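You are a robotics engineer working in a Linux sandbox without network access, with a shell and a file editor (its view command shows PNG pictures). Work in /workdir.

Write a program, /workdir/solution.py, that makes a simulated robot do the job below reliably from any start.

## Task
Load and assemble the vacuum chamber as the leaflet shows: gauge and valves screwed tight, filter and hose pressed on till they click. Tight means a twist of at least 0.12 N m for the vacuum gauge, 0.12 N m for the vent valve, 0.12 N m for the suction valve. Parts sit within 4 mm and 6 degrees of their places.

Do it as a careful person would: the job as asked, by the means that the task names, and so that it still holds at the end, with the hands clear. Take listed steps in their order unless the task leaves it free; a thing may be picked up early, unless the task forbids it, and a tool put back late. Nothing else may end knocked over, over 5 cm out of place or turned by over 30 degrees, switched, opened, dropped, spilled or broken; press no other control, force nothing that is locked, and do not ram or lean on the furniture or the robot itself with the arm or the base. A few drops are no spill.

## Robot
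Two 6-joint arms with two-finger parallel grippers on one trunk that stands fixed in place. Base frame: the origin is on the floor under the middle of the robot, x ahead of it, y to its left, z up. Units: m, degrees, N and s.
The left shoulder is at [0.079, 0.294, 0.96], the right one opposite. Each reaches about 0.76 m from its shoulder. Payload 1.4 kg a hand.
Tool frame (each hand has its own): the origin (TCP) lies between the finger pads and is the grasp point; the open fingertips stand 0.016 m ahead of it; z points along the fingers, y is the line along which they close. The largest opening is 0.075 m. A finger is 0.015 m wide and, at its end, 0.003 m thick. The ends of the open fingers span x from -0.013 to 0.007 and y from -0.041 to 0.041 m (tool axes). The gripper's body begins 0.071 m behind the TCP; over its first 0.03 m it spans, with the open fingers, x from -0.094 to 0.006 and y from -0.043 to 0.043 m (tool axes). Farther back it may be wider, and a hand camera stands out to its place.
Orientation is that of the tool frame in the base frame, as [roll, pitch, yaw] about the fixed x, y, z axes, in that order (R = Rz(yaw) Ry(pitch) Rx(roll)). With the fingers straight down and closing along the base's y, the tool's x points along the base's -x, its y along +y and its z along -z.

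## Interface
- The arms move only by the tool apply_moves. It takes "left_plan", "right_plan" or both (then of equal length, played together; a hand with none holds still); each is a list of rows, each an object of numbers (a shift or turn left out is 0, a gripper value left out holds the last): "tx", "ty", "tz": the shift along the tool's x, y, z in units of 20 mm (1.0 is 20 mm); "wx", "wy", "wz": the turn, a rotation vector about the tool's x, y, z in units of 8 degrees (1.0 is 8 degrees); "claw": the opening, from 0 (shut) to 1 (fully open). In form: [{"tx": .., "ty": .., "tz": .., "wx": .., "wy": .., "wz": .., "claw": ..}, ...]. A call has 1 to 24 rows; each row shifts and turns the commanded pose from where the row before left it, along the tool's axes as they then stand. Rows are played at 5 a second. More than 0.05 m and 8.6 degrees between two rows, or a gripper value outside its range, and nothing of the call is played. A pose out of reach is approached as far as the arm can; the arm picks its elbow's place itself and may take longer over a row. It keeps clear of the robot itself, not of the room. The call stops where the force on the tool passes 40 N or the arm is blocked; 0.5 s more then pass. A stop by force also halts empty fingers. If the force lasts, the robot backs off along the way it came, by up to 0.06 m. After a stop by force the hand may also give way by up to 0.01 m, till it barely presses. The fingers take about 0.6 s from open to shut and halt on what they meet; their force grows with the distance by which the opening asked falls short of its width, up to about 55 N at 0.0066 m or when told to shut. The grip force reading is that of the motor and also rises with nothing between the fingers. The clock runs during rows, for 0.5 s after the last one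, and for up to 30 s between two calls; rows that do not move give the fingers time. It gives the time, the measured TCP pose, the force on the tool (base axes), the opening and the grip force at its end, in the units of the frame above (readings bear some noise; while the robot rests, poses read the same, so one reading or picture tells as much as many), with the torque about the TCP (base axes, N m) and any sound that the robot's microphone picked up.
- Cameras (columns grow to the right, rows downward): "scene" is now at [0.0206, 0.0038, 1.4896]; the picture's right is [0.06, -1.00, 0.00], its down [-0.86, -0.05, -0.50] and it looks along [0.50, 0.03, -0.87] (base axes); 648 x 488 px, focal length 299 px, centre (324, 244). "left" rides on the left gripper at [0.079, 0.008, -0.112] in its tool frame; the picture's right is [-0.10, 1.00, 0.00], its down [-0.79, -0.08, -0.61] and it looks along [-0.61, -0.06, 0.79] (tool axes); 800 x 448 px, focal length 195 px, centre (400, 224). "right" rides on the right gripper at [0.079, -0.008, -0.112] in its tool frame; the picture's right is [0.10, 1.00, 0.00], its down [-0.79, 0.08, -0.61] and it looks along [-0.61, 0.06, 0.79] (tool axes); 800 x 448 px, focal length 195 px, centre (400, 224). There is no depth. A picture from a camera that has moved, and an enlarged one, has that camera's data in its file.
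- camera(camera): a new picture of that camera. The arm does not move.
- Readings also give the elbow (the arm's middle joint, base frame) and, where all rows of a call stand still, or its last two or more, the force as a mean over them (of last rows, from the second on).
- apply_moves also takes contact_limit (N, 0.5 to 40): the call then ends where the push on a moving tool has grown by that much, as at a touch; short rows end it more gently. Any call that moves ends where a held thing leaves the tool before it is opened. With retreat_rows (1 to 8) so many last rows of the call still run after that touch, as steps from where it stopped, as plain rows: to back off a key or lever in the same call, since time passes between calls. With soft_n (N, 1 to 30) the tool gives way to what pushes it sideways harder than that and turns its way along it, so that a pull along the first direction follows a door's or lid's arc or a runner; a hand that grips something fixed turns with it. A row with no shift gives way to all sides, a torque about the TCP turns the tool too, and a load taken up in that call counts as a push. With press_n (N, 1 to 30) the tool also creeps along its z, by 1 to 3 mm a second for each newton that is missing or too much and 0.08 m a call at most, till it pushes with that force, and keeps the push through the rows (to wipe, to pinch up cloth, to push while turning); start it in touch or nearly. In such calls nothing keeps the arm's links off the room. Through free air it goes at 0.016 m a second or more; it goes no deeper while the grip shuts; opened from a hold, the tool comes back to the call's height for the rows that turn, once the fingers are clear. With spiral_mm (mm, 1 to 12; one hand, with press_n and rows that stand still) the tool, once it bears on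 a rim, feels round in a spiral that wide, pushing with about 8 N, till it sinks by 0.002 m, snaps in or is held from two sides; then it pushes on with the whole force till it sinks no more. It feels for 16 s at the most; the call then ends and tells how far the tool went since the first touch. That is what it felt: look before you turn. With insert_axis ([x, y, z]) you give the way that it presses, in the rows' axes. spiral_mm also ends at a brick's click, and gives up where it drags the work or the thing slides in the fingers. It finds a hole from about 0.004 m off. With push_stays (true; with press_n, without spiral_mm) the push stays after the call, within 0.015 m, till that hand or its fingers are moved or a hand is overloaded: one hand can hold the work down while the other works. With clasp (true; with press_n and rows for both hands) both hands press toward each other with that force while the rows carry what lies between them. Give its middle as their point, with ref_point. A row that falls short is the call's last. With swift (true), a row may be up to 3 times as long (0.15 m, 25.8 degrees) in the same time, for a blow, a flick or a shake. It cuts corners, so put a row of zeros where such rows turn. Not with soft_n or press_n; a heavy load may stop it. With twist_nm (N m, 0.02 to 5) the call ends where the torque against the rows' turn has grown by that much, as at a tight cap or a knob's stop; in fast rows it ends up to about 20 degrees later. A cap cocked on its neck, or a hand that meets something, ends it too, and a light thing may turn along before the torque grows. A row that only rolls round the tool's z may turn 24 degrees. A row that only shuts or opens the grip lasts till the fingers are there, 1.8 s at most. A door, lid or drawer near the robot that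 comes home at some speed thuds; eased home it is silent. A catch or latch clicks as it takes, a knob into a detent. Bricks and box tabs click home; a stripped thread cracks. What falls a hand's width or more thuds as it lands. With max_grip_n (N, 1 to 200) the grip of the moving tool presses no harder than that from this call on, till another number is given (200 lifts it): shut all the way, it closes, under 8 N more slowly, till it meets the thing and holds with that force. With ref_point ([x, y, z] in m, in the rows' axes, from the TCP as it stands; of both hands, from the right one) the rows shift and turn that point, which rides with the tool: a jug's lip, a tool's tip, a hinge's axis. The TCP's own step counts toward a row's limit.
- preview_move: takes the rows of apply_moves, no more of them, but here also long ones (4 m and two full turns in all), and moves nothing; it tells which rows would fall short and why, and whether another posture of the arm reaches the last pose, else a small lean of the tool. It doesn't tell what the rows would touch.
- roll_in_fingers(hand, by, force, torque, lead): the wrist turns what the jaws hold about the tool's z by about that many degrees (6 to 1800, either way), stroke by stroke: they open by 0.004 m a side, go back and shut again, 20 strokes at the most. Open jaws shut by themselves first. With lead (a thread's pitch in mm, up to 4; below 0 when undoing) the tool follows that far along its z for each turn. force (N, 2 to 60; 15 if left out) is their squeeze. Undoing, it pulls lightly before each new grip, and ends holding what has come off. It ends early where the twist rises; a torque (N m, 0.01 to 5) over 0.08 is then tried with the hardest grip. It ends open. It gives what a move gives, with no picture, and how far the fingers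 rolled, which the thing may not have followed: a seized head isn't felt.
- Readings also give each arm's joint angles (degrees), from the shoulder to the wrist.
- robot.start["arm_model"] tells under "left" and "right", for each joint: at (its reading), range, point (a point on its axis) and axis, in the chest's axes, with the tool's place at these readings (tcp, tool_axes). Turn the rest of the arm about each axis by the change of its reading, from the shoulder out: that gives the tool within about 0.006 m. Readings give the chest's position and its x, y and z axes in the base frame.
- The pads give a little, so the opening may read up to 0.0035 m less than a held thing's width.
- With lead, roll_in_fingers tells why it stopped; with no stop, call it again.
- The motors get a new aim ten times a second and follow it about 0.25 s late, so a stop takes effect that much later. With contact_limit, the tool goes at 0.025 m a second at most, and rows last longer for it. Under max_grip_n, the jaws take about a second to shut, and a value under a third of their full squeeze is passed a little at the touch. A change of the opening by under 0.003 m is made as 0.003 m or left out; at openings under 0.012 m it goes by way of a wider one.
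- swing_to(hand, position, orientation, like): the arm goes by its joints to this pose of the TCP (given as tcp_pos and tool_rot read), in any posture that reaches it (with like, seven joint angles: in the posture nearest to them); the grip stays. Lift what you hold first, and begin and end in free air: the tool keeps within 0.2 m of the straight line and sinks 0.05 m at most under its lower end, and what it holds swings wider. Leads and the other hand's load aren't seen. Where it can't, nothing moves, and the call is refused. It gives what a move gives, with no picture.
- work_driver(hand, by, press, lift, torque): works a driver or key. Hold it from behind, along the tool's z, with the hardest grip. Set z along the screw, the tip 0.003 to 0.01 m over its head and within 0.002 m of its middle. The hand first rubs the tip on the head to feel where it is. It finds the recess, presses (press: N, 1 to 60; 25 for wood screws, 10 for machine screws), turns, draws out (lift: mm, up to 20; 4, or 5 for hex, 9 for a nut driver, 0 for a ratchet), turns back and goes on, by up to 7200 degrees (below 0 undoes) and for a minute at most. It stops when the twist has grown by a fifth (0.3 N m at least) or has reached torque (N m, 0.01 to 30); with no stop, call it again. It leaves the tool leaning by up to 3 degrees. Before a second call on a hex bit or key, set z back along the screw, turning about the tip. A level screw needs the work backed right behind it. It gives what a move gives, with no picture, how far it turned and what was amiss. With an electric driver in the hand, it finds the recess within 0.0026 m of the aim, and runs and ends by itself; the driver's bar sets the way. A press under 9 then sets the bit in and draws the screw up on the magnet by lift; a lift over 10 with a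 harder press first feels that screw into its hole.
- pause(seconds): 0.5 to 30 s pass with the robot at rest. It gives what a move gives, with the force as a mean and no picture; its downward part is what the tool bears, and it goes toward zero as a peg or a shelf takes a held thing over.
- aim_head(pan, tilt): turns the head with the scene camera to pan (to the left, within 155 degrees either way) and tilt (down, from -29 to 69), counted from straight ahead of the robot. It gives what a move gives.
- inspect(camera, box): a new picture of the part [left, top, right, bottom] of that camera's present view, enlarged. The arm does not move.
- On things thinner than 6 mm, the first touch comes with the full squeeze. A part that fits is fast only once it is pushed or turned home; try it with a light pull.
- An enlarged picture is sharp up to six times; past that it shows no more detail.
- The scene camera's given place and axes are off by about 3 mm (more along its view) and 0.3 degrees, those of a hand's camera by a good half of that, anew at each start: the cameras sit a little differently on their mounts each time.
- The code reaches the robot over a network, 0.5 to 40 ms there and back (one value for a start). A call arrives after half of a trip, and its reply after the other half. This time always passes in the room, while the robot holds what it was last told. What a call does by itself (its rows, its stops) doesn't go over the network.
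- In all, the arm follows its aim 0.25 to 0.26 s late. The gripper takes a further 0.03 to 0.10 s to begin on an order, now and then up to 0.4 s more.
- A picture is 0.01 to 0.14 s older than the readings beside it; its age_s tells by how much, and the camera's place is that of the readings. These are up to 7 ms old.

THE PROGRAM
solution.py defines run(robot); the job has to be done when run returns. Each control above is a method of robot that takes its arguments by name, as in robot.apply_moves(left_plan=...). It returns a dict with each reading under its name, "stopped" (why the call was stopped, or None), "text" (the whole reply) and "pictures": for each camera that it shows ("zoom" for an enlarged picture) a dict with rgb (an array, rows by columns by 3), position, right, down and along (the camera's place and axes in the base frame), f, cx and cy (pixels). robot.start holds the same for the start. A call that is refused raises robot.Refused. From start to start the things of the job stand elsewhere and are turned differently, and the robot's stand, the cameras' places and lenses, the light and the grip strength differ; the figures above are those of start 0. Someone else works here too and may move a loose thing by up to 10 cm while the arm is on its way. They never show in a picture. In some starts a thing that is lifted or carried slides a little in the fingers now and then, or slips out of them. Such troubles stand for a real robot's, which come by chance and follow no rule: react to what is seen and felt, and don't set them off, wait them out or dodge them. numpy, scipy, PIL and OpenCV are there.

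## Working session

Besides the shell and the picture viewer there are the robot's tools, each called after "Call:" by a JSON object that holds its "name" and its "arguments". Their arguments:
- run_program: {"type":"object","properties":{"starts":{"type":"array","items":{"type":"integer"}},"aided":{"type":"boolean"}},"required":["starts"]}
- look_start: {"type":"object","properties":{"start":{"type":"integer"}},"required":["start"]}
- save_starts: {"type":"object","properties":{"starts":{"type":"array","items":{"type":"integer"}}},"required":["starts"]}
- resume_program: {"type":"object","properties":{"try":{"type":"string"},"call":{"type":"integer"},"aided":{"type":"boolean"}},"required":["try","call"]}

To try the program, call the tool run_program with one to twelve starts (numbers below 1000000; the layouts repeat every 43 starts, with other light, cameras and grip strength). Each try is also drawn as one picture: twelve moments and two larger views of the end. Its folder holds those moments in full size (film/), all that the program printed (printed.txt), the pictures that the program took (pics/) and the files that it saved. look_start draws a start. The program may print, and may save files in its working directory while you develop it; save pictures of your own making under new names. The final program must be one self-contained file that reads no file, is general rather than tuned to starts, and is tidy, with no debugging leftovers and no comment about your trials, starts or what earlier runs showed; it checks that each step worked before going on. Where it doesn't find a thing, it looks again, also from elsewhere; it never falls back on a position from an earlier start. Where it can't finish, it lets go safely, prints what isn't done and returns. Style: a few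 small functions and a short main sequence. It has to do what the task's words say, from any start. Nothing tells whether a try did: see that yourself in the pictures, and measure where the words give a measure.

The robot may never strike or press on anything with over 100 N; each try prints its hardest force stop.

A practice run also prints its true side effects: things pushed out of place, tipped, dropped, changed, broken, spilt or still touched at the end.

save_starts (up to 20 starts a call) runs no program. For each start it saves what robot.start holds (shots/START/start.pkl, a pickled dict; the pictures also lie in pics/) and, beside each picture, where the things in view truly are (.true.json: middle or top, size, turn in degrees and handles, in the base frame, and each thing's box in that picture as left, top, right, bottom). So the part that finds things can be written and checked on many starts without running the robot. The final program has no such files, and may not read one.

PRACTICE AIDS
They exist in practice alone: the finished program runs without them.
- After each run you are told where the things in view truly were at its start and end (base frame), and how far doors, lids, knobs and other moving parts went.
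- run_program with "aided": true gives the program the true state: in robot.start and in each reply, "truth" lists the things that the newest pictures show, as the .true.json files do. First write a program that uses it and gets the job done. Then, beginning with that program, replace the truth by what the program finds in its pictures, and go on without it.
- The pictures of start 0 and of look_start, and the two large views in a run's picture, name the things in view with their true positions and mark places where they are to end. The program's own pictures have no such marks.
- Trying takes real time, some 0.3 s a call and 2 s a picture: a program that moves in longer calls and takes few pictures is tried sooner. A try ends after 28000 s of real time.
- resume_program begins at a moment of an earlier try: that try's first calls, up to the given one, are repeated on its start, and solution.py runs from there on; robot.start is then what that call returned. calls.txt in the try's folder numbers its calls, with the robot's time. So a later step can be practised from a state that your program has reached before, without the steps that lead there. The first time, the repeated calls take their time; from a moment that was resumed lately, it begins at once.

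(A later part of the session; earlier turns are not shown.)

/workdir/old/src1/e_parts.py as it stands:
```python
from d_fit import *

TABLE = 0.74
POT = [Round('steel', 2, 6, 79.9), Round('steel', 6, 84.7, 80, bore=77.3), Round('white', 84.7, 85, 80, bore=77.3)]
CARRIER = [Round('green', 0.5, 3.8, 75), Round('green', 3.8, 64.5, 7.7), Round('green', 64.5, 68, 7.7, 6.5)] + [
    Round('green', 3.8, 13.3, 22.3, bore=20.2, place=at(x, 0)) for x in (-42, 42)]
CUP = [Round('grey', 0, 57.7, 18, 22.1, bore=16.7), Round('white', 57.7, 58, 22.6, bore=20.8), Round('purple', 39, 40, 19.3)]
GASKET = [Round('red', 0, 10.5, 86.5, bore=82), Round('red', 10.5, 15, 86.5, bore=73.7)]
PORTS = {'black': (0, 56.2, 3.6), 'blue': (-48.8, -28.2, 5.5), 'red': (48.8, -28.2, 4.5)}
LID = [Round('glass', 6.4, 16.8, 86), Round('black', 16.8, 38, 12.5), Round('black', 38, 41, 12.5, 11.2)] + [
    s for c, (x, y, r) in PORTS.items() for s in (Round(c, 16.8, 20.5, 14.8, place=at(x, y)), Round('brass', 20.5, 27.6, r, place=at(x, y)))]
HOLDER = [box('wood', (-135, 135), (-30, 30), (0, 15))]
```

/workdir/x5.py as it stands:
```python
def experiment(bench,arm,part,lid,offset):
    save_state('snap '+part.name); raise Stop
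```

```bash
cd /workdir && ls && wc -l src/*.py hooks.py x5.py && cat src/a_base.py src/c_shapes.py
```

```text
build.py
c1.py
c2.py
case.py
cl.py
core.py
d1.py
d2.py
d3.py
d4.py
d5.py
ed.py
hooks.py
kp.py
lag.py
lg.sh
mont.py
off.py
old
p1.py
p2.py
par.sh
pics
q1.py
r1.py
r2.py
r3.py
r4.py
refine.py
runs
scans.py
shots
solution.py
src
start0
v
x1.py
x2.py
x3.py
x4.py
x5.py
x6.py
xr.py
  179 src/a_base.py
  182 src/c_shapes.py
  171 src/d_fit.py
   54 src/dev.py
   80 src/e_parts.py
  145 src/f_arm.py
  228 src/g_plan.py
  302 src/h_find.py
  179 src/i_job.py
  157 src/j_steps.py
   65 src/k_main.py
  124 hooks.py
    2 x5.py
 1868 total
"""Loads and assembles the vacuum chamber as its leaflet shows."""
import math
from copy import copy
from functools import lru_cache
from itertools import accumulate, product, takewhile

import cv2
import numpy as np
from scipy import ndimage
from scipy.optimize import least_squares
from scipy.spatial import ConvexHull, Delaunay, KDTree
from scipy.spatial.transform import Rotation

UP = np.array([0.0, 0.0, 1.0])
SIDE = {'left': 1.0, 'right': -1.0}


class Trouble(Exception):
    """A step did not work."""


# ---------------------------------------------------------------- geometry

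def unit(v):
    v = np.asarray(v, float)
    return v / (np.linalg.norm(v, axis=-1, keepdims=True) + 1e-12)


def length(v):
    return math.hypot(*v)


def flat(v):
    return np.array([v[0], v[1], 0.0])


def heading(degrees):
    return np.array([np.cos(np.radians(degrees)), np.sin(np.radians(degrees)), 0.0])


def bearing(v):
    return float(np.degrees(np.arctan2(v[1], v[0])))


def wrap(degrees, period=360.0):
    return (degrees + period / 2) % period - period / 2


def angle(a, b):
    return float(np.degrees(np.arccos(np.clip(unit(a) @ unit(b), -1, 1))))


def rot(vector):
    return cv2.Rodrigues(np.array(vector, float))[0]


def turn(axis, degrees):
    return rot(np.multiply(axis, np.radians(degrees) / math.hypot(*axis)))


def rotvec(R):
    return Rotation.from_matrix(R).as_rotvec()


def align(a, b):
    """The shortest turn that takes direction a to direction b."""
    axis = np.cross(unit(a), unit(b))
    return turn(axis if length(axis) > 1e-9 else np.cross(a, [0.6, 0.8, 0.1]), angle(a, b))


def frame(R=None, p=(0, 0, 0)):
    T = np.eye(4)
    T[:3, :3] = np.eye(3) if R is None else R
    T[:3, 3] = p
    return T


def inv(T):
    return frame(T[:3, :3].T, -T[:3, :3].T @ T[:3, 3])


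def carry(T, points):
    return np.asarray(points) @ T[:3, :3].T + T[:3, 3]


def shifted(T, by):
    return frame(T[:3, :3], T[:3, 3] + by)


def spun(T, degrees):
    """The pose T turned about its own z."""
    return T @ frame(turn(UP, degrees))


def at(x, y, z=0.0):
    return frame(p=np.array([x, y, z]) / 1000)


def blend(A, B, t):
    return frame(A[:3, :3] @ rot(t * rotvec(A[:3, :3].T @ B[:3, :3])), A[:3, 3] + t * (B[:3, 3] - A[:3, 3]))


def gap(A, B):
    """Distance (m) and angle (degrees) between two poses."""
    return length(A[:3, 3] - B[:3, 3]), np.degrees(length(rotvec(A[:3, :3].T @ B[:3, :3])))


def between(poses, metres, degrees):
    """These poses, with so many put in that no step is longer than given."""
    filled = poses[:1]
    for a, b in zip(poses, poses[1:]):
        n = max(1, int(np.ceil((np.array(gap(a, b)) / (metres, degrees)).max())))
        filled += [blend(a, b, k / n) for k in range(1, n + 1)]
    return filled


def tool_down(p, yaw=0.0, pitch=0.0):
    """Fingers down; at yaw 0 the hand camera is toward the robot, and pitch lowers it."""
    return frame(turn(UP, yaw) @ turn([0, 1, 0], 180 - pitch), p)


# ---------------------------------------------------------------- kinematics

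JOINT_AXES = np.array([[0, 0, 1], [0, 1, 0], [0, 1, 0], [0, 1, 0], [-1, 0, 0], [0, 0, -1]], float)
JOINT_POINTS = np.array([[0, 0, -0.0409], [0.02, 0, 0], [0.02, 0, 0.264], [0.265, 0, 0.324],
                         [0.265, 0, 0.25], [0.265, 0, 0.2147]])
JOINT_ZERO = np.array([0, 0, 90, 90, 90, 0.0])
JOINT_RANGE = np.array([[-148, 148], [-88, 118], [2, 175], [-88, 88], [2, 178], [-118, 118.0]])
TWISTS = np.array([np.r_[np.c_[np.cross(np.eye(3), axis), np.cross(point, axis)], np.zeros((1, 4))] for axis, point in zip(JOINT_AXES, JOINT_POINTS)])
TOOL_AT_ZERO = tool_down([0.221, 0, 0.0837])
WRIST_IN_TOOL = np.array([-0.044, 0.0, -0.1663])


def shoulder(hand):
    return np.array([0.06, 0.3 * SIDE[hand], 0.96])


def mirrored(hand, q):
    """Joint angles as the right arm counts them."""
    return np.array([-q[0], q[1], q[2], q[3], 180 - q[4], -q[5]]) if hand == 'left' else np.array(q, float)


def chain(hand, q):
    """Tool pose, joint points and joint axes at the angles q (counted as for the right arm)."""
    angles = np.radians(q - JOINT_ZERO)[:, None, None]
    steps = np.eye(4) + np.sin(angles) * TWISTS + (1 - np.cos(angles)) * (TWISTS @ TWISTS)
    links = np.array(list(accumulate(steps, np.matmul, initial=frame(p=shoulder(hand)))))[1:]
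    points, axes = (np.einsum('kij,kj->ki', links[:, :3, :3], x) for x in (JOINT_POINTS, JOINT_AXES))
    return links[-1] @ TOOL_AT_ZERO, points + links[:, :3, 3], axes


def leverage(hand, q, point=(0, 0, 0)):
    """The torque on each joint of a newton of weight at this point of the tool."""
    T, points, axes = chain(hand, q)
    levers = carry(T, point) - points
    return levers[:, 0] * axes[:, 1] - levers[:, 1] * axes[:, 0]


def solve_arm(hand, T):
    """Joint angles for a tool pose, or None if it is too far."""
    wrist = carry(T, WRIST_IN_TOOL) - shoulder(hand)
    swing = bearing(wrist)
    R = turn(UP, -swing) @ T[:3, :3]
    z = R[:, 2]
    pitch = np.arctan2(-z[0], -z[2])
    side = -np.degrees(np.arcsin(np.clip(z[1], -1, 1)))
    rest = (turn([0, 1, 0], np.degrees(pitch)) @ turn([-1, 0, 0], side)).T @ R @ turn([0, 1, 0], 180)
    x, h = np.hypot(*wrist[:2]) - 0.02 + 0.074 * np.sin(pitch), wrist[2] + 0.074 * np.cos(pitch)
    upper, fore, reach = 0.264, np.hypot(0.245, 0.06), np.hypot(x, h)
    if not abs(upper - fore) + 0.01 < reach < upper + fore - 0.002:
        return None
    lift = np.degrees(np.arctan2(x, h) - np.arccos((upper ** 2 + reach ** 2 - fore ** 2) / (2 * upper * reach)))
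    elbow = np.degrees(np.arccos((reach ** 2 - upper ** 2 - fore ** 2) / (2 * upper * fore)) + np.arctan2(0.06, 0.245))
    return np.array([swing, lift, elbow, np.degrees(pitch) - lift - elbow + 180, 90 + side, -bearing(rest[:, 0])])


def joint_room(q):
    """Degrees that the tightest joint has left; the wrist bends less far when the elbow is stretched."""
    return -99.0 if q is None else float(min(np.minimum(q - JOINT_RANGE[:, 0], JOINT_RANGE[:, 1] - q).min(), 77 + q[2] / 8 - q[3]))
# ---------------------------------------------------------------- shapes

# Log brightness, red against green and yellow against blue, each compared with the grey bench: mean and spread.
COLOURS = {
    'grey': ((0, 0, 0), None),
    'black': ((-0.65, 0, -0.03), (0.3, 0.08, 0.11)),
    'white': ((0.75, 0, 0), (0.27, 0.08, 0.1)),
    'brass': ((-0.2, 0.3, 0.85), (0.7, 0.14, 0.27)),
    'tan': ((0.14, 0.25, 0.47), (0.35, 0.07, 0.13)),
    'wood': ((0.45, 0.1, 0.27), (0.3, 0.1, 0.12)),
    'red': ((0, 1.0, 0.55), (0.6, 0.33, 0.22)),
    'blue': ((0, -0.37, -0.85), (0.6, 0.2, 0.35)),
    'green': ((0, -0.75, 0.18), (0.6, 0.28, 0.18)),
    'purple': ((-0.1, 0.35, -0.55), (0.7, 0.18, 0.24)),
}


def ring_points(radius, z, n, phase=0.0):
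    a = np.radians(phase) + np.arange(n) * 2 * np.pi / n
    return np.c_[radius * np.cos(a), radius * np.sin(a), np.full(n, z)]


def planes(corners):
    return np.unique(ConvexHull(corners).equations.round(7), axis=0).astype(np.float32)


def segment(a, b, spacing):
    n = max(1, int(length(b - a) / spacing))
    return np.c_[a + np.outer((np.arange(n) + 0.5) / n, b - a), np.tile(unit(b - a), (n, 1))]


class Solid:
    """A convex piece of one colour, with its corners in metres."""
    place = np.eye(4)

    def __init__(self, colour, corners):
        self.colour, self.corners = colour, np.array(corners, float)
        self.planes, self.bore = planes(self.corners), None

    def moved(self, T):
        solid = copy(self)
        solid.corners, solid.place = carry(T, self.corners), T @ self.place
        solid.planes, solid.bore = [None if faces is None else np.float32(faces @ inv(T)) for faces in (self.planes, self.bore)]
        return solid

    def edges(self, eye, spacing):
        """Points on the edges and the edges' directions."""
        on = np.abs(self.corners @ self.planes[:, :3].T + self.planes[:, 3]) < 1e-5
        pairs = zip(*np.nonzero(np.triu(on.astype(int) @ on.T >= 2, 1)))
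        return [segment(self.corners[i], self.corners[j], spacing) for i, j in pairs]

    def distance(self, points):
        outside = (self.planes[:, :3] @ points.T + self.planes[:, 3:]).max(0)
        return outside if self.bore is None else np.maximum(outside, -(self.bore[:, :3] @ points.T + self.bore[:, 3:]).max(0))

    def skin(self, spacing):
        """Points all over the surface."""
        points = []
        for corners in self.corners[ConvexHull(self.corners).simplices]:
            n = int(np.ptp(corners, axis=0).max() / spacing) + 1
            points.append(np.array([(i, j, n - i - j) for i in range(n + 1) for j in range(n + 1 - i)]) @ corners / n)
        points = np.vstack([self.corners, *points])
        first = np.unique((points / spacing).round(), axis=0, return_index=True)[1]
        return points[np.union1d(first, np.arange(len(self.corners)))]


class Round(Solid):
    """A cylinder, cone or tube along z. Heights, radii and bores are in millimetres, each one number or one for each end."""

    def __init__(self, colour, z, radius, bore=None, place=np.eye(4)):
        self.place, n = place, 48 if np.max(radius) > 50 else 20
        self.ends, *inner = [np.c_[z, np.broadcast_to(r, 2)] / 1000 for r in (radius, bore) if r is not None]
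        self.rings = np.vstack([self.ends, *inner])
        hull = lambda ends: carry(place, np.vstack([ring_points(r * (1 + 3.3 / n ** 2), h, n) for h, r in ends]))
        super().__init__(colour, hull(self.ends))
        if inner:
            self.bore = planes(hull(inner[0]))
            self.bore = self.bore[np.abs(self.bore[:, :3] @ place[:3, 2]) < 0.99]

    def edges(self, eye, spacing):
        found = []
        for z, r in self.rings:
            n = max(12, int(2 * np.pi * r / spacing))
            found.append(np.c_[ring_points(r, z, n), ring_points(1, 0, n, 90)])
        (z0, r0), (z1, r1) = self.ends
        eye = carry(inv(self.place), eye)
        cosine = (r0 + (r1 - r0) * (eye[2] - z0) / (z1 - z0)) / (np.hypot(*eye[:2]) + 1e-9)
        for side in (-1, 1) if abs(cosine) < 1 else ():
            out = heading(bearing(eye) + side * np.degrees(np.arccos(cosine)))
            found.append(segment(out * r0 + UP * z0, out * r1 + UP * z1, spacing))
        return [np.c_[carry(self.place, e[:, :3]), e[:, 3:] @ self.place[:3, :3].T] for e in found]


def box(colour, x, y, z):
    return Solid(colour, np.array(list(product(x, y, z))) / 1000)


def hexagon(colour, z0, z1, flats, phase=0.0):
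    return Solid(colour, np.vstack([ring_points(flats / 3 ** 0.5, z, 6, phase) for z in (z0, z1)]) / 1000)


def span(faces, eye, rays, shrink):
    """Where rays enter and leave a convex piece, and through which faces."""
    toward = rays @ faces[:, :3].T
    t = -(faces[:, :3] @ eye + faces[:, 3] + np.float32(shrink)) / np.where(toward == 0, np.float32(1e-12), toward)
    enter, leave = np.where(toward < 0, t, -9), np.where(toward >= 0, t, 9)
    return enter.max(1), leave.min(1), enter.argmax(1), leave.argmin(1)


def spread(tilt=0.0, yaw=0.0, sideways=0.0, height=0.0):
    """Uncertainty of a pose, from degrees and millimetres."""
    return np.r_[np.radians([tilt, tilt, yaw]), np.array([sideways, sideways, height]) / 1000]


class Body:
    """Something with a pose: a thing made of solids, or a camera."""

    def __init__(self, T, solids=()):
        self.T, self.pivot = T, np.zeros(3)
        if solids:
            self.shape(solids)

    def shape(self, solids):
        self.solids, self.corners = solids, np.vstack([s.corners for s in solids])
        self.pivot = (self.corners.min(0) + self.corners.max(0)) / 2
        self.radius = np.linalg.norm(self.corners - self.pivot, axis=1).max()

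    @property
    def p(self):
        return self.T[:3, 3]

    @property
    def axis(self):
        return self.T[:3, 2]

    @property
    def middle(self):
        return carry(self.T, self.pivot)

    @property
    def hull(self):
        return carry(self.T, self.corners)

    def nudge(self, twist):
        R, middle = rot(twist[:3]), self.middle
        self.T = frame(R, middle + twist[3:] - R @ middle) @ self.T

    def distance(self, points):
        local = carry(inv(self.T), points)
        return np.min([solid.distance(local) for solid in self.solids], axis=0)

    def hit(self, eye, rays, shrink=0.0):
        """Distance, colour and surface normal of what each ray from the eye meets first."""
        eye, rays = np.float32(carry(inv(self.T), eye)), np.float32(rays @ self.T[:3, :3])
        depth, colour, normal = np.full(len(rays), 9.0), np.zeros((len(rays), 3)), np.zeros((len(rays), 3))
        if not (np.linalg.norm(np.cross(rays, self.pivot - eye), axis=1) < self.radius + 0.002).any():
            return depth, colour, normal
        for solid in self.solids:
            t, out, face, _ = span(solid.planes, eye, rays, shrink)
            facing = solid.planes[face, :3]
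            if solid.bore is not None:
                a, b, _, face = span(solid.bore, eye, rays, -shrink)
                hollow = (a < t) & (t < b)
                t, facing = np.where(hollow, b, t), np.where(hollow[:, None], -solid.bore[face, :3], facing)
            first = (t > 0) & (t < out) & (t < depth)
            depth[first], colour[first], normal[first] = t[first], COLOURS[solid.colour][0], facing[first]
        return depth, colour, normal


class Cloud:
    """Points that stand for a thin, bent thing."""
    middle, radius = np.zeros(3), np.inf

    def __init__(self, points):
        self.points = np.reshape(points, (-1, 3))
        self.tree = KDTree(self.points)

    def distance(self, points):
        distances = points[:, 2] - self.points[:, 2].max(initial=0)
        low = distances < 0.06
        distances[low] = self.tree.query(points[low], distance_upper_bound=0.1)[0]
        return distances
```

```bash
cd /workdir && cat src/e_parts.py src/f_arm.py
```

```text
# ---------------------------------------------------------------- the parts (measures in millimetres, z up from the foot)

TABLE = 0.74
PORTS = {'black': (0, 56, 3.6), 'blue': (-48.5, -28, 5.3), 'red': (48.5, -28, 4.3)}
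STUDS = {'gauge': 'black', 'suction valve': 'blue', 'coupler': 'blue', 'vent valve': 'red', 'filter': 'red'}
SIDEWAYS = frame(turn([0, 1, 0], 90))
LEVEL = range(-30, 41, 10)
ANY_PITCH = range(-180, 180, 10)


class Part(Body):
    """A thing on the bench.

    marks: patches to find it by, each (colour, height, inner radius, outer radius, how far from its middle)
    holds: where to pinch it, each (distance from the axis, height, width)
    rests: the tilts at which it may lie; spins: the turns about its axis that can be told apart
    hover: the heights over its place to which it is brought, and at which it is lined up
    spare: a piece that the fingers must keep off; base: the part that it has been mounted on
    """

    def __init__(self, name, solids, marks, holds=(), squeeze=45, rests=(0,), spins=(0,), hover=(30, 8), spare=None):
        super().__init__(None, solids)
        self.name, self.marks, self.holds, self.squeeze, self.hover = name, marks, holds, squeeze, np.array(hover) / 1000
        self.rests, self.spins, self.spare, self.base, self.origin = rests, spins, spare, None, None
        self.level, self.colours = rests == (0,), sorted({solid.colour for solid in solids} - {'grey'})
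        self.skin = np.vstack([solid.skin(0.015) for solid in solids])

    def pinched(self, pose, width):
        """Whether fingers at this pose in the part's frame would shut on the piece that has to be spared."""
        return self.spare is not None and self.spare.distance(carry(pose, gripper(round(width))[1])).min() < 0.002

    def absorb(self, fitting):
        """Makes a fitting that is fast on this part a piece of it."""
        self.shape(self.solids + [solid.moved(inv(self.T) @ fitting.T) for solid in fitting.solids])
        fitting.T, fitting.base = None, self


def valve(name, colour, nut):
    solids = [hexagon('brass', 0, 10.6, nut), Round(colour, (10.6, 15.3), nut / 2 + 0.1), hexagon('brass', 15.3, 40.7, 21.1, 30),
              Round('grey', (40.7, 51.2), 3.55), Round('grey', (51.2, 53.8), (3.55, 2.5)), box(colour, (11.4, 14.2), (-4.1, 4.1), (17.4, 38.7))]
    return Part(name, solids, [('brass', 12, 0, 11, 12)], [(0, z, 24) for z in (30, 22, 37, 8)], rests=(91, 0, 65, 115), spins=range(0, 360, 15))


def cup(name):
    solids = [Round('grey', (1.4, 6), 18.8), Round('grey', (6, 57), (18.3, 22), (17, 20.9)), Round('grey', (57, 57.8), 23.25, 20.9),
              Round('white', (57.8, 58), 23.25, 20.9), Round('purple', (40.3, 40.4), 19.7)]
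    return Part(name, solids, [('purple', 40, 0, 17, 12)], [(0, 50, 43), (0, 56, 45)], squeeze=10, hover=(95, 18))


def kit():
    pot = [Round('grey', (5.5, 6), 80), Round('grey', (6, 83.8), 80, 76.9), Round('grey', (83.8, 85), (80, 78.5), 76.9)]
    carrier = [Round('green', (1.5, 3.8), 75.1), Round('green', (3.8, 65.8), 7.7), Round('green', (65.8, 68), (7.7, 6))]
    carrier += [Round('green', (3.8, 13), 22, 20.2, at(x, 0)) for x in (-42.1, 42.1)]
    gasket = [Round('red', (0, 10.5), 86.6, 82), Round('red', (10.5, 14), 86.6, 73.9), Round('red', (14, 15), 86.6, (73.9, 74.7))]
    lid = [Round('grey', (6, 17), (85.8, 85.3)), Round('black', (17, 39.5), 12), Round('black', (39.5, 41), (12, 10.8))]
    for colour, (x, y, stud) in PORTS.items():
        lid += [Round(colour, (17, 20.7), 14.8, place=at(x, y)), Round('brass', (20.7, 27.8), stud, place=at(x, y))]
    gauge = [hexagon('brass', 0, 11, 20.1), hexagon('brass', 11, 19, 16.4), Round('brass', (19, 30.1), 6.7), Round('black', (30.1, 46.2), 23.95),
             Round('black', (46.2, 47.7), (23.95, 22.3)), Round('white', (47.7, 48), 22.25)]
    air_filter = [Round('black', (0, 12.7), 8.8, bore=3.8), Round('tan', (12.7, 29.1), 8.8), Round('tan', (29.1, 33.6), (8.8, 6.1))]
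    barb = at(0, 0, 21.5) @ SIDEWAYS
    coupler = [Round('grey', (0, 13.1), 11, bore=4.4), Round('blue', (13.1, 29.3), 11), Round('blue', (29.3, 32.5), (11, 9)),
               Round('brass', (10, 17), 3.8, place=barb), Round('blue', (17, 26), 3.9, place=barb)]
    holder = [box('wood', (-135, 135), (-30, 30), (0, 15))]
    pump = [Round('blue', (-74, 18), 44, place=at(0, 0, 58) @ SIDEWAYS), box('grey', (18, 70), (-38, 38), (10, 100)),
            box('black', (-62, 74), (-45, 45), (0, 10)), box('black', (-55, 50), (-7, 7), (122, 137))]
    leaflet = [box('white', (-210, 210), (0, 4), (0, 297)).moved(frame(turn([1, 0, 0], -27)))]
    return [Part('carrier', carrier, [('green', 4, 0, 70, 15)], [(0, 57, 15.4)], squeeze=55, spins=range(0, 180, 6), hover=(105, 87)),
            Part('gasket', gasket, [('red', 12, 73, 88, 12)], [(80, 10, 13)], squeeze=25, hover=(50, 16)),
            Part('pump', pump, [('blue', 70, 0, 38, 60)], spins=range(0, 360, 10)),
            Part('leaflet', leaflet, [('white', 80, 0, 80, 200)], spins=range(-130, -49, 4)), cup('first cup'), cup('second cup'),
            Part('lid', lid, [('blue', 20, 6, 15, 70), ('red', 20, 6, 15, 70)], [(0, 29, 25)], squeeze=55, spins=range(0, 360, 6), hover=(45, 12)),
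            Part('pot', pot, [('edge', 85, 76, 82, 0)]), Part('holder', holder, [('wood', 15, 0, 28, 130)], spins=range(0, 180, 3)),
            Part('gauge', gauge, [('white', 48, 0, 20, 14), ('brass', 15, 0, 9, 26), ('black', 20, 0, 20, 20)], [(0, 38, 48)],
                 rests=(68, 0, 180, 153), spins=range(0, 60, 15)),
            valve('suction valve', 'blue', 20.3), valve('vent valve', 'red', 19.7),
            Part('filter', air_filter, [('tan', 9, 0, 9, 10), ('black', 9, 0, 7, 16)], [(0, z, 17.6) for z in (20, 15, 25, 7)], rests=(92, 0, 65, 115),
                 hover=(35, 18)),
            Part('coupler', coupler, [('blue', 12, 0, 10, 12)], [(0, z, 22) for z in (22, 10, 6)], rests=(90, 0), spins=range(0, 360, 15),
                 hover=(35, 18), spare=Round('blue', (10, 45), 4.5, place=barb))]
# ---------------------------------------------------------------- the arms

FINGER = [[(6, 0, 16), (6, 3, 16), (-8, 0, 16), (-8, 3, 16), (6, 0, -40), (6, 17, -40), (-67, 0, -40), (-67, 17, -40)],
          [(6, 0, -40), (6, 17, -40), (-67, 0, -40), (-67, 17, -40), (-96, 0, -53), (-96, 22, -53),
           (6, 0, -64), (6, 24, -64), (-96, 0, -64), (-96, 24, -64)]]
PALM = [box('black', (-94, 6), (-45, 45), (-101, -60)), box('black', (-78, -10), (-34, 34), (-170, -101)),
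        box('black', (58, 98), (-26, 26), (-140, -96)), box('black', (-10, 70), (-18, 18), (-155, -125))]
LINK_RADIUS = 0.045
SAG = np.array([0, 0, 2.0, 4.8, 5.3, 0])
FRICTION = np.array([0.2, 0.72, 0.5, 0.35, 0.35, 0.28])
WIGGLE = np.array([1, 1, -1, 1, 1, 1])
STIFFNESS = np.array([55, 50, 50, 11, 7, 7])
HOME = np.array([0, 30, 80, 70, 90, 0.0])
ERROR_SPREAD = np.r_[0.6, 0.6, 0.6, 4, 4, 4, [0.005] * 3, spread(0.25, 0.25, 1.5, 2)]


@lru_cache(None)
def gripper(opening):
    """Solids of the hand at this opening (mm), and points on them."""
    fingers = [Solid('black', (np.array(piece) + [0, opening / 2, 0]) * [1, side, 1] / 1000) for side in (1, -1) for piece in FINGER]
    spacings = [0.006, 0.012, 0.006, 0.012] + [0.018] * len(PALM)
    return fingers + PALM, np.vstack([solid.skin(s) for solid, s in zip(fingers + PALM, spacings)])


def sag(hand, q):
    """Degrees by which the hand's weight bends each joint."""
    return SAG * leverage(hand, q, (-0.03, 0, -0.11))


class Arm:
    """One arm. Its poses are true ones: the readings, corrected by the errors that its camera has shown."""

    def __init__(self, robot, hand):
        self.robot, self.hand, self.load = robot, hand, None
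        self.note(robot.start)
        self.aim, self.lag = self.read, np.zeros(6)
        self.wide = Picture.of(robot.start['pictures'][hand])
        self.mount = inv(self.read) @ self.wide.camera.T
        self.set_errors(np.zeros(15))

    def note(self, reply):
        get = lambda name: reply[f'{self.hand}_{name}']
        self.read = frame(Rotation.from_euler('xyz', get('tool_rot'), degrees=True).as_matrix(), get('tcp_pos'))
        self.q = mirrored(self.hand, np.delete(get('joint angles'), 2))
        self.width, self.force, self.reply = get('width'), np.array(get('wrist_force')), reply

    def set_errors(self, errors):
        """Offsets of the six joints, a shift of the whole arm, and a twist of the camera on its mount."""
        self.errors, self.offsets = errors, errors[:6]
        self.shift = errors[6:9] + (chain(self.hand, HOME)[0] - chain(self.hand, HOME + errors[:6])[0])[:3, 3]
        self.eye = self.mount @ frame(rot(errors[9:12]), errors[12:])

    def pose(self, q):
        return shifted(chain(self.hand, q + self.offsets + sag(self.hand, q))[0], self.shift)

    def posture(self, T):
        """The joint readings that put the tool truly at T, or None."""
        q = solve_arm(self.hand, shifted(T, -self.shift))
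        return None if q is None else q - self.offsets - sag(self.hand, q)

    def corrected(self, q, read):
        return self.pose(q) @ inv(chain(self.hand, q)[0]) @ read

    @property
    def tool(self):
        return self.corrected(self.q, self.read)

    def bodies(self):
        """The hand and the links, as they block a camera's view."""
        joints = chain(self.hand, self.q)[1]
        links = [Body(frame(align(UP, b - a), a), [Round('white', (-40, 1000 * length(b - a) + 30), 1000 * LINK_RADIUS)])
                 for a, b in zip(joints[1:4], joints[2:5])]
        return [Body(self.tool, gripper(round(self.width * 1000))[0]), *links]

    def look(self, points=None):
        """A picture of the hand's camera, enlarged on these points if any are given."""
        self.wide.camera.T = self.tool @ self.eye
        if points is None:
            picture = Picture.of(self.robot.camera(camera=self.hand)['pictures'][self.hand])
        else:
            picture = Picture.of(self.robot.inspect(camera=self.hand, box=self.wide.box_around(points))['pictures']['zoom'])
        picture.camera = Body(self.wide.camera.T)
        return picture

    def play(self, aims, opening=None, **options):
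        """Takes the aim through these poses (as they are read); tells why it was stopped, if it was."""
        poses = between([self.aim, *aims], 0.045, 8.3)
        claw = {} if opening is None else {'claw': float(np.clip(opening / 0.075, 0, 1))}
        for k in range(0, len(poses) - 1, 24):
            part = poses[k:k + 25]
            moves = [inv(a) @ b for a, b in zip(part, part[1:])]
            values = [np.r_[m[:3, 3] / 0.02, np.degrees(rotvec(m[:3, :3])) / 8].round(5).tolist() for m in moves]
            rows = [dict(zip(('tx', 'ty', 'tz', 'wx', 'wy', 'wz'), v), **claw) for v in values]
            self.note(self.robot.apply_moves(**{self.hand + '_plan': rows}, **options))
            stopped = self.reply['stopped'] or ('out of reach' if 'out of reach' in self.reply['text'] else None)
            if stopped:
                self.aim = self.read
                return stopped
            self.aim = part[-1]

    def aim_for(self, q, drive=0.0, press=0.0):
        """The aim that brings the joints to q against their friction, driven this way, and bears down with press (N)."""
        give = np.degrees(press * leverage(self.hand, q) / STIFFNESS)
        return chain(self.hand, np.clip(q + self.lag + drive * FRICTION + give, *JOINT_RANGE.T))[0]

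    def aims_along(self, poses, press=0.0):
        postures = [self.posture(T) for T in poses]
        if any(q is None for q in postures) or min(map(joint_room, postures)) < min(0, joint_room(postures[0])) - 2:
            raise Trouble(f'a pose is out of the {self.hand} arm\'s reach')
        steps = np.diff(postures, axis=0)
        return [self.aim_for(q, np.tanh(20 * step / (np.abs(step).max() + 1e-6)), press) for q, step in zip(postures[1:], steps)]

    def line(self, goal, step=0.015, press=0.0, **options):
        """Goes straight to the true pose goal."""
        return self.play(self.aims_along(between([self.tool, goal], step, 7), press), **options)

    def raised(self, T, height):
        """The pose T raised by that height, or by as much of it as the arm can."""
        return next((top for top in (shifted(T, share * height * UP) for share in (1, 0.8, 0.6, 0.4, 0.2)) if joint_room(self.posture(top)) > 1), T)

    def rise(self, height):
        return self.line(self.raised(self.tool, height), 0.01)

    def nudge_to(self, goal):
        """Makes good a small miss."""
        for _ in range(3):
            if gap(self.tool, goal)[0] > 0.0015:
                self.line(goal, 0.002)
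                self.lag += 0.5 * (self.posture(goal) - self.posture(self.tool))

    def creep(self, goal, tolerance=0.001, point=(0, 0, 0)):
        """Comes down onto the goal again and again, learning the joints' lag, till this point of the tool is in its place."""
        top = self.raised(goal, 0.015)
        for k in range(6):
            down = self.aims_along(between([top, goal], 0.003, 7))
            wiggle = [self.aim_for(self.posture(top), size * (-1) ** n * WIGGLE) for n, size in enumerate(np.linspace(3, 0.6, 8))]
            if self.play([self.aim_for(self.posture(top)), *wiggle, *down]):
                raise Trouble(f'the {self.hand} hand was stopped')
            miss = carry(self.tool, point) - carry(goal, point)
            if length(miss * [1, 1, 0.4]) < tolerance * (1 + 0.15 * k):
                return
            self.lag += (self.posture(goal) - self.posture(self.tool)) * (0.6 if k else 1)

    def grip(self, opening, squeeze=200):
        self.play([self.aim] * 2, opening, max_grip_n=squeeze)
```

```bash
cd /workdir && cat src/g_plan.py
```

```text
# ---------------------------------------------------------------- the workplace, and ways through it

HOVER = 0.04
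PARKED = np.array([65, 0, 100, 65, 90, 0.0])


class Bench:
    """The robot, and what it knows of its workplace."""

    def __init__(self, robot):
        self.robot, self.hose, self.spots, self.area, self.misses = robot, Cloud([]), [], None, []
        self.arms = [Arm(robot, hand) for hand in SIDE]
        self.parts = {part.name: part for part in kit()}
        self.table = Body(frame(p=TABLE * UP), [box('grey', (150, 1000), (-900, 900), (-100, 0))])
        self.trunk = Body(np.eye(4), [box('grey', (-300, 171), (-425, 425), (850, 900)), box('black', (-100, 50), (-60, 60), (900, 1500))])

    def known(self, *without):
        return [part for part in self.parts.values() if part.T is not None and part not in without]

    def obstacles(self, *without):
        return [body for body in (self.trunk, self.table, self.hose, *self.known()) if body not in without]

    def blockers(self, *without):
        return [*self.known(*without), *(body for arm in self.arms for body in arm.bodies())]

    def chamber(self):
        """The pot and what has been put in and on it."""
        return [part for part in self.known() if part.base or part.name == 'pot']


def clearance(points, radii, obstacles, least=0.04):
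    """The least gap between these balls and the obstacles, if it is under least."""
    radii = np.broadcast_to(radii, len(points))
    for body in obstacles:
        away = points - body.middle
        near = np.einsum('ij,ij->i', away, away) < (body.radius + least + radii) ** 2
        if near.any():
            least = min(least, (body.distance(points[near]) - radii[near]).min())
    return least


def arm_balls(arm, q, T, opening):
    """Balls that stand for the forearm, the wrist and the hand; the fingertips may come nearer to things than the rest."""
    joints, points = chain(arm.hand, q)[1], gripper(round(opening * 1000))[1]
    links = np.vstack([np.linspace(joints[2], joints[3], 7), np.linspace(joints[3], joints[4], 3)])
    radii = np.interp(points[:, 2], [-0.1, -0.04, 0.01], [0.008, 0.003, -0.002])
    return np.vstack([links, carry(T, points)]), np.r_[np.full(len(links), LINK_RADIUS), radii]


def strain(arm, T, height=0.03):
    """How near the arm comes to its limits at the pose T and that high over it; infinite if it can't get there."""
    if T[2, 2] > -0.3 or T[2, 0] < -0.8 or abs(T[2, 1]) > 0.3 or joint_room(q := arm.posture(T)) < 3:
        return np.inf
    over = arm.posture(shifted(T, height * UP))
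    room = min(joint_room(q), joint_room(over))
    return np.inf if room < 3 else max(0, 1 - room / 15) + max(0, 1 - over[2] / 45) + (angle(T[:3, 2], -UP) / 70) ** 2 + 2 * abs(T[2, 1])


def crowding(arm, T, opening, obstacles):
    """How near the arm comes to things at the pose T; infinite if it would touch them."""
    q = arm.posture(T)
    free = 0 if q is None else clearance(*arm_balls(arm, q, T, opening), obstacles, 0.008)
    return np.inf if free < 0.0025 else 1 - free / 0.008


class Grasp:
    """A way to hold a part: the tool's pose in the part's frame, and how wide the fingers come and go."""

    def __init__(self, arm, part, pose, width, opening, cost):
        self.arm, self.part, self.pose, self.width, self.opening, self.cost = arm, part, pose, width, opening, cost


def pinches(part):
    """Poses of the tool in the part's frame, each with the width that it pinches and a cost; across its ends comes last."""
    level = bearing(part.T[2, :3]) if abs(part.axis[2]) < 0.98 else 0
    for spin in range(0, 360, 15):
        around = spun(np.eye(4), level + spin)
        for pitch, (k, (out, height, width)) in product(LEVEL if part.level else ANY_PITCH, enumerate(part.holds)):
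            yield around @ tool_down([0, out / 1000, height / 1000], 0, pitch), width, 0.2 * k
        for roll in () if part.level else (90, -90):
            yield spun(around @ tool_down(part.pivot[2] * UP, 0, 90), roll), 2000 * part.pivot[2], 0.5


def grasps(bench, part):
    """The ways to take a part as it lies, the best first; those that a hand is close to already are preferred."""
    found, obstacles = [], bench.obstacles(part)
    lowest = part.hull[:, 2].min()
    resting = shifted(part.T, UP * (TABLE - lowest if lowest < TABLE + 0.005 else 0))
    for (deep, width, worse), arm in product(pinches(part), bench.arms):
        T = resting @ deep
        effort = worse + strain(arm, T) + 0.5 * (not hovers(arm, T)) if T[2, 2] < -0.55 else np.inf
        effort += sum(length(T[:3, 3] - miss[:3, 3]) < 0.02 and abs(T[:3, 1] @ miss[:3, 1]) > 0.9 for miss in bench.misses)
        for back, extra in product((0, 4, 7, 9, 10.5, 12), (24, 13, 7)) if effort < np.inf else ():
            pose, opening = deep @ at(0, 0, -back), min(width + extra, 75) / 1000
            if carry(T, np.array([[6, 0, 16 - back], [-8, 0, 16 - back]]) / 1000)[:, 2].min() < TABLE + 0.0007 or part.pinched(pose, width):
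                continue
            cost = effort + back / 10 + 8 / extra + crowding(arm, resting @ pose, opening, obstacles)
            if cost < np.inf and clearance(*arm_balls(arm, arm.posture(T), part.T @ pose, opening), [part]) > 0.002:
                found.append(Grasp(arm, part, pose, width / 1000, opening, cost))
                break
    return sorted(found, key=lambda grasp: grasp.cost)


def hovers(arm, T):
    """Whether the tool is over the pose T."""
    return gap(arm.tool, T)[1] < 16 and length(flat(arm.tool[:3, 3] - T[:3, 3])) < 0.035


def best_move(bench, options, goals):
    """The grasp and the goal (one of these poses of the part, each with a cost) that go best together, or None."""
    best, least, goals = None, np.inf, sorted(goals, key=lambda pair: pair[1])
    ups = np.reshape([goal[2, :3] for goal, _ in goals], (-1, 3))
    for grasp in options:
        obstacles, leans = bench.obstacles(grasp.part), ups @ grasp.pose[:3, :3]
        for k in np.flatnonzero((np.abs(leans[:, 1]) < 0.2) & (leans[:, 2] < -0.3)):
            goal, cost = goals[k][0], grasp.cost + goals[k][1]
            if cost < least and (cost := cost + strain(grasp.arm, goal @ grasp.pose, grasp.part.hover[0])) < least:
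                cost += crowding(grasp.arm, goal @ grasp.pose, grasp.width + 0.009, obstacles)
                best, least = ((grasp, goal), cost) if cost < least else (best, least)
    return best


def stopovers(bench, part, goals):
    """Poses on the bench, each with a cost, from which a part is easier to bring to one of the goals."""
    obstacles, (_, height, width), spots, poses = bench.obstacles(part), part.holds[0], [], []

    def effort(arm, point, yaw, pitch):
        T = tool_down(point, yaw, pitch)
        return min(20, (cost := strain(arm, T)) + (cost < np.inf and crowding(arm, T, (width + 15) / 1000, obstacles)))

    last = {(arm, pitch): min(effort(arm, goals[0][0][:3, 3] + height / 1000 * UP, yaw, pitch) for yaw in range(0, 360, 15))
            for arm in bench.arms for pitch in (25, -50)}
    for spot in [flat(part.p) + TABLE * UP] * part.level + list(bench.spots):
        room = clearance(carry(frame(p=spot), part.skin), 0, bench.obstacles(part, bench.table), 0.06)
        if room > (0.006 if part.level else 0.03) and all(length(spot - other) > 0.05 for other, _ in spots):
            spots.append((spot, 30 * (0.06 - room) + 3 * length(spot - goals[0][0][:3, 3])))
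    for spot, cost in spots:
        standing = min(last[arm, 25] + effort(arm, spot + height / 1000 * UP, bearing(spot - shoulder(arm.hand)), 25) for arm in bench.arms)
        for spin in range(0, 360, 15):
            T = frame(turn(UP, spin), spot)
            poses.append((T, cost + standing + (min(gap(T, goal)[1] for goal, _ in goals) / 40 if len(goals) < 3 else 0)))
        for yaw in () if part.level else range(0, 360, 20):
            lying = min(last[arm, -50] + effort(arm, spot + 0.016 * UP, yaw, 40) + abs(wrap(yaw - bearing(spot - shoulder(arm.hand)))) / 90 for arm in bench.arms)
            for tilt, spin in product((part.rests[0], 105), range(0, 360, 15)):
                R = turn(UP, yaw + 180) @ turn([0, 1, 0], tilt) @ turn(UP, spin)
                poses.append((frame(R, spot - flat(R @ part.pivot) + (0.002 - (part.corners @ R[2]).min()) * UP), cost + lying + tilt / 10))
    return poses


def best_stroke(bench, part, axis):
    """The arm, and the poses of its tool in turn, that take a fitting farthest clockwise round this point in one go."""
    obstacles, (_, height, width), best = bench.obstacles(part), part.holds[0], (0, None, [])
    for arm, pitch in product(bench.arms, range(0, 56, 5)):
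        front, run = bearing(axis - shoulder(arm.hand)), []
        for yaw in range(130, -131, -5):
            T = tool_down(axis + height / 1000 * UP, front + yaw, pitch)
            free = joint_room(q := arm.posture(T)) > 5 and q[2] > 28 and crowding(arm, T, (width + 20) / 1000, obstacles) < 0.3
            run = run + [T] if free else []
            worth = min(5 * len(run), 185) - 1.5 * pitch + 90
            if len(run) > 6 and worth > best[0]:
                best = worth, arm, run
    if not best[1]:
        raise Trouble(f'no arm can turn the {part.name}')
    spare = max(0, len(best[2]) - 37) // 2
    return best[1], best[2][spare:spare + 37]


def lifted(arm, T, height, lean):
    """A posture with the tool at that height, drawn in and leaning out (by no more than lean) as far as that needs."""
    outward = unit(flat(T[:3, 3] - shoulder(arm.hand)))
    for k in range(25):
        R = turn(np.cross(outward, UP), min(2.5 * k, lean)) @ T[:3, :3]
        q = arm.posture(frame(R, flat(T[:3, 3]) + height * UP - outward * k * (0.006 if lean < 90 else 0.002)))
        if joint_room(q) > 1.5:
            return q


def route(arm, stations, lean):
    """Postures, a row apart, on the way through these; a load leans by no more than so many degrees."""
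    path = []
    for a, b in zip(stations, stations[1:]):
        distance, degrees = gap(arm.pose(a), arm.pose(b))
        n = int(max(distance / 0.036, degrees / 7.5, np.abs(b - a).max() / 7.5)) + 1
        path += list(np.linspace(a, b, n + 1)[1:])
    for k, T in enumerate(map(arm.pose, path[:-1]) if lean < 90 else ()):
        if (over := angle(axis := (T @ arm.held)[:3, 2], UP) - lean) > 0:
            path[k] = arm.posture(frame(turn(np.cross(axis, UP), over) @ T[:3, :3], T[:3, 3]))
    return path if min(map(joint_room, path)) > min(0.5, joint_room(stations[0]) - 1) else None


def way_free(arm, q, opening, obstacles):
    T = arm.pose(q)
    points, radii = arm_balls(arm, q, T, opening)
    if arm.load:
        points, radii = np.vstack([points, carry(T @ arm.held, arm.load.skin)]), np.r_[radii, np.zeros(len(arm.load.skin))]
    return clearance(points, radii, obstacles)


def travel(bench, arm, goal, opening=None):
    """Takes the tool to the goal, over whatever stands in the way."""
    start, end = arm.posture(arm.tool), arm.posture(goal)
    if start is None or joint_room(end) < 0.5:
        raise Trouble(f'a pose is out of the {arm.hand} arm\'s reach')
    obstacles, wide = bench.obstacles(arm.load), max(arm.width, opening or 0)
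    ends = [(arm.pose(q)[:3, 3], way_free(arm, q, wide, obstacles)) for q in (start, end)]
    best, shortfall = None, np.inf
    for lean, rise in product((5, 15, 28) if arm.load and arm.load.level else [90], (None, 0, 0.03, 0.06, 0.09, 0.12, 0.16, 0.2)):
        over = [] if rise is None else [lifted(arm, T, max(p[2] for p, _ in ends) + rise, lean) for T in (arm.tool, goal)]
        path = None if any(q is None for q in over) else route(arm, [start, *over, end], lean)
        if path:
            needs = [min(0.03, *(free + 0.25 * length(arm.pose(q)[:3, 3] - p) - 0.004 for p, free in ends)) for q in path]
            lack = max(need - way_free(arm, q, wide, obstacles) for q, need in zip(path, needs))
            best, shortfall = (path, lack) if lack < shortfall else (best, shortfall)
        if shortfall <= 0:
            break
    if shortfall > 0.02:
        raise Trouble(f'the {arm.hand} arm finds no free way')
    arm.lag = np.zeros(6)
    stopped = arm.play([chain(arm.hand, q)[0] for q in best + best[-1:] * 2], opening)
    if stopped:
        raise Trouble(f'the {arm.hand} arm was stopped: {stopped}')


def park(bench, *arms):
    for arm in arms or bench.arms:
        goal = arm.pose(PARKED * [SIDE[arm.hand], 1, 1, 1, 1, 1])
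        if gap(arm.tool, goal)[0] > 0.03:
            travel(bench, arm, goal)
```

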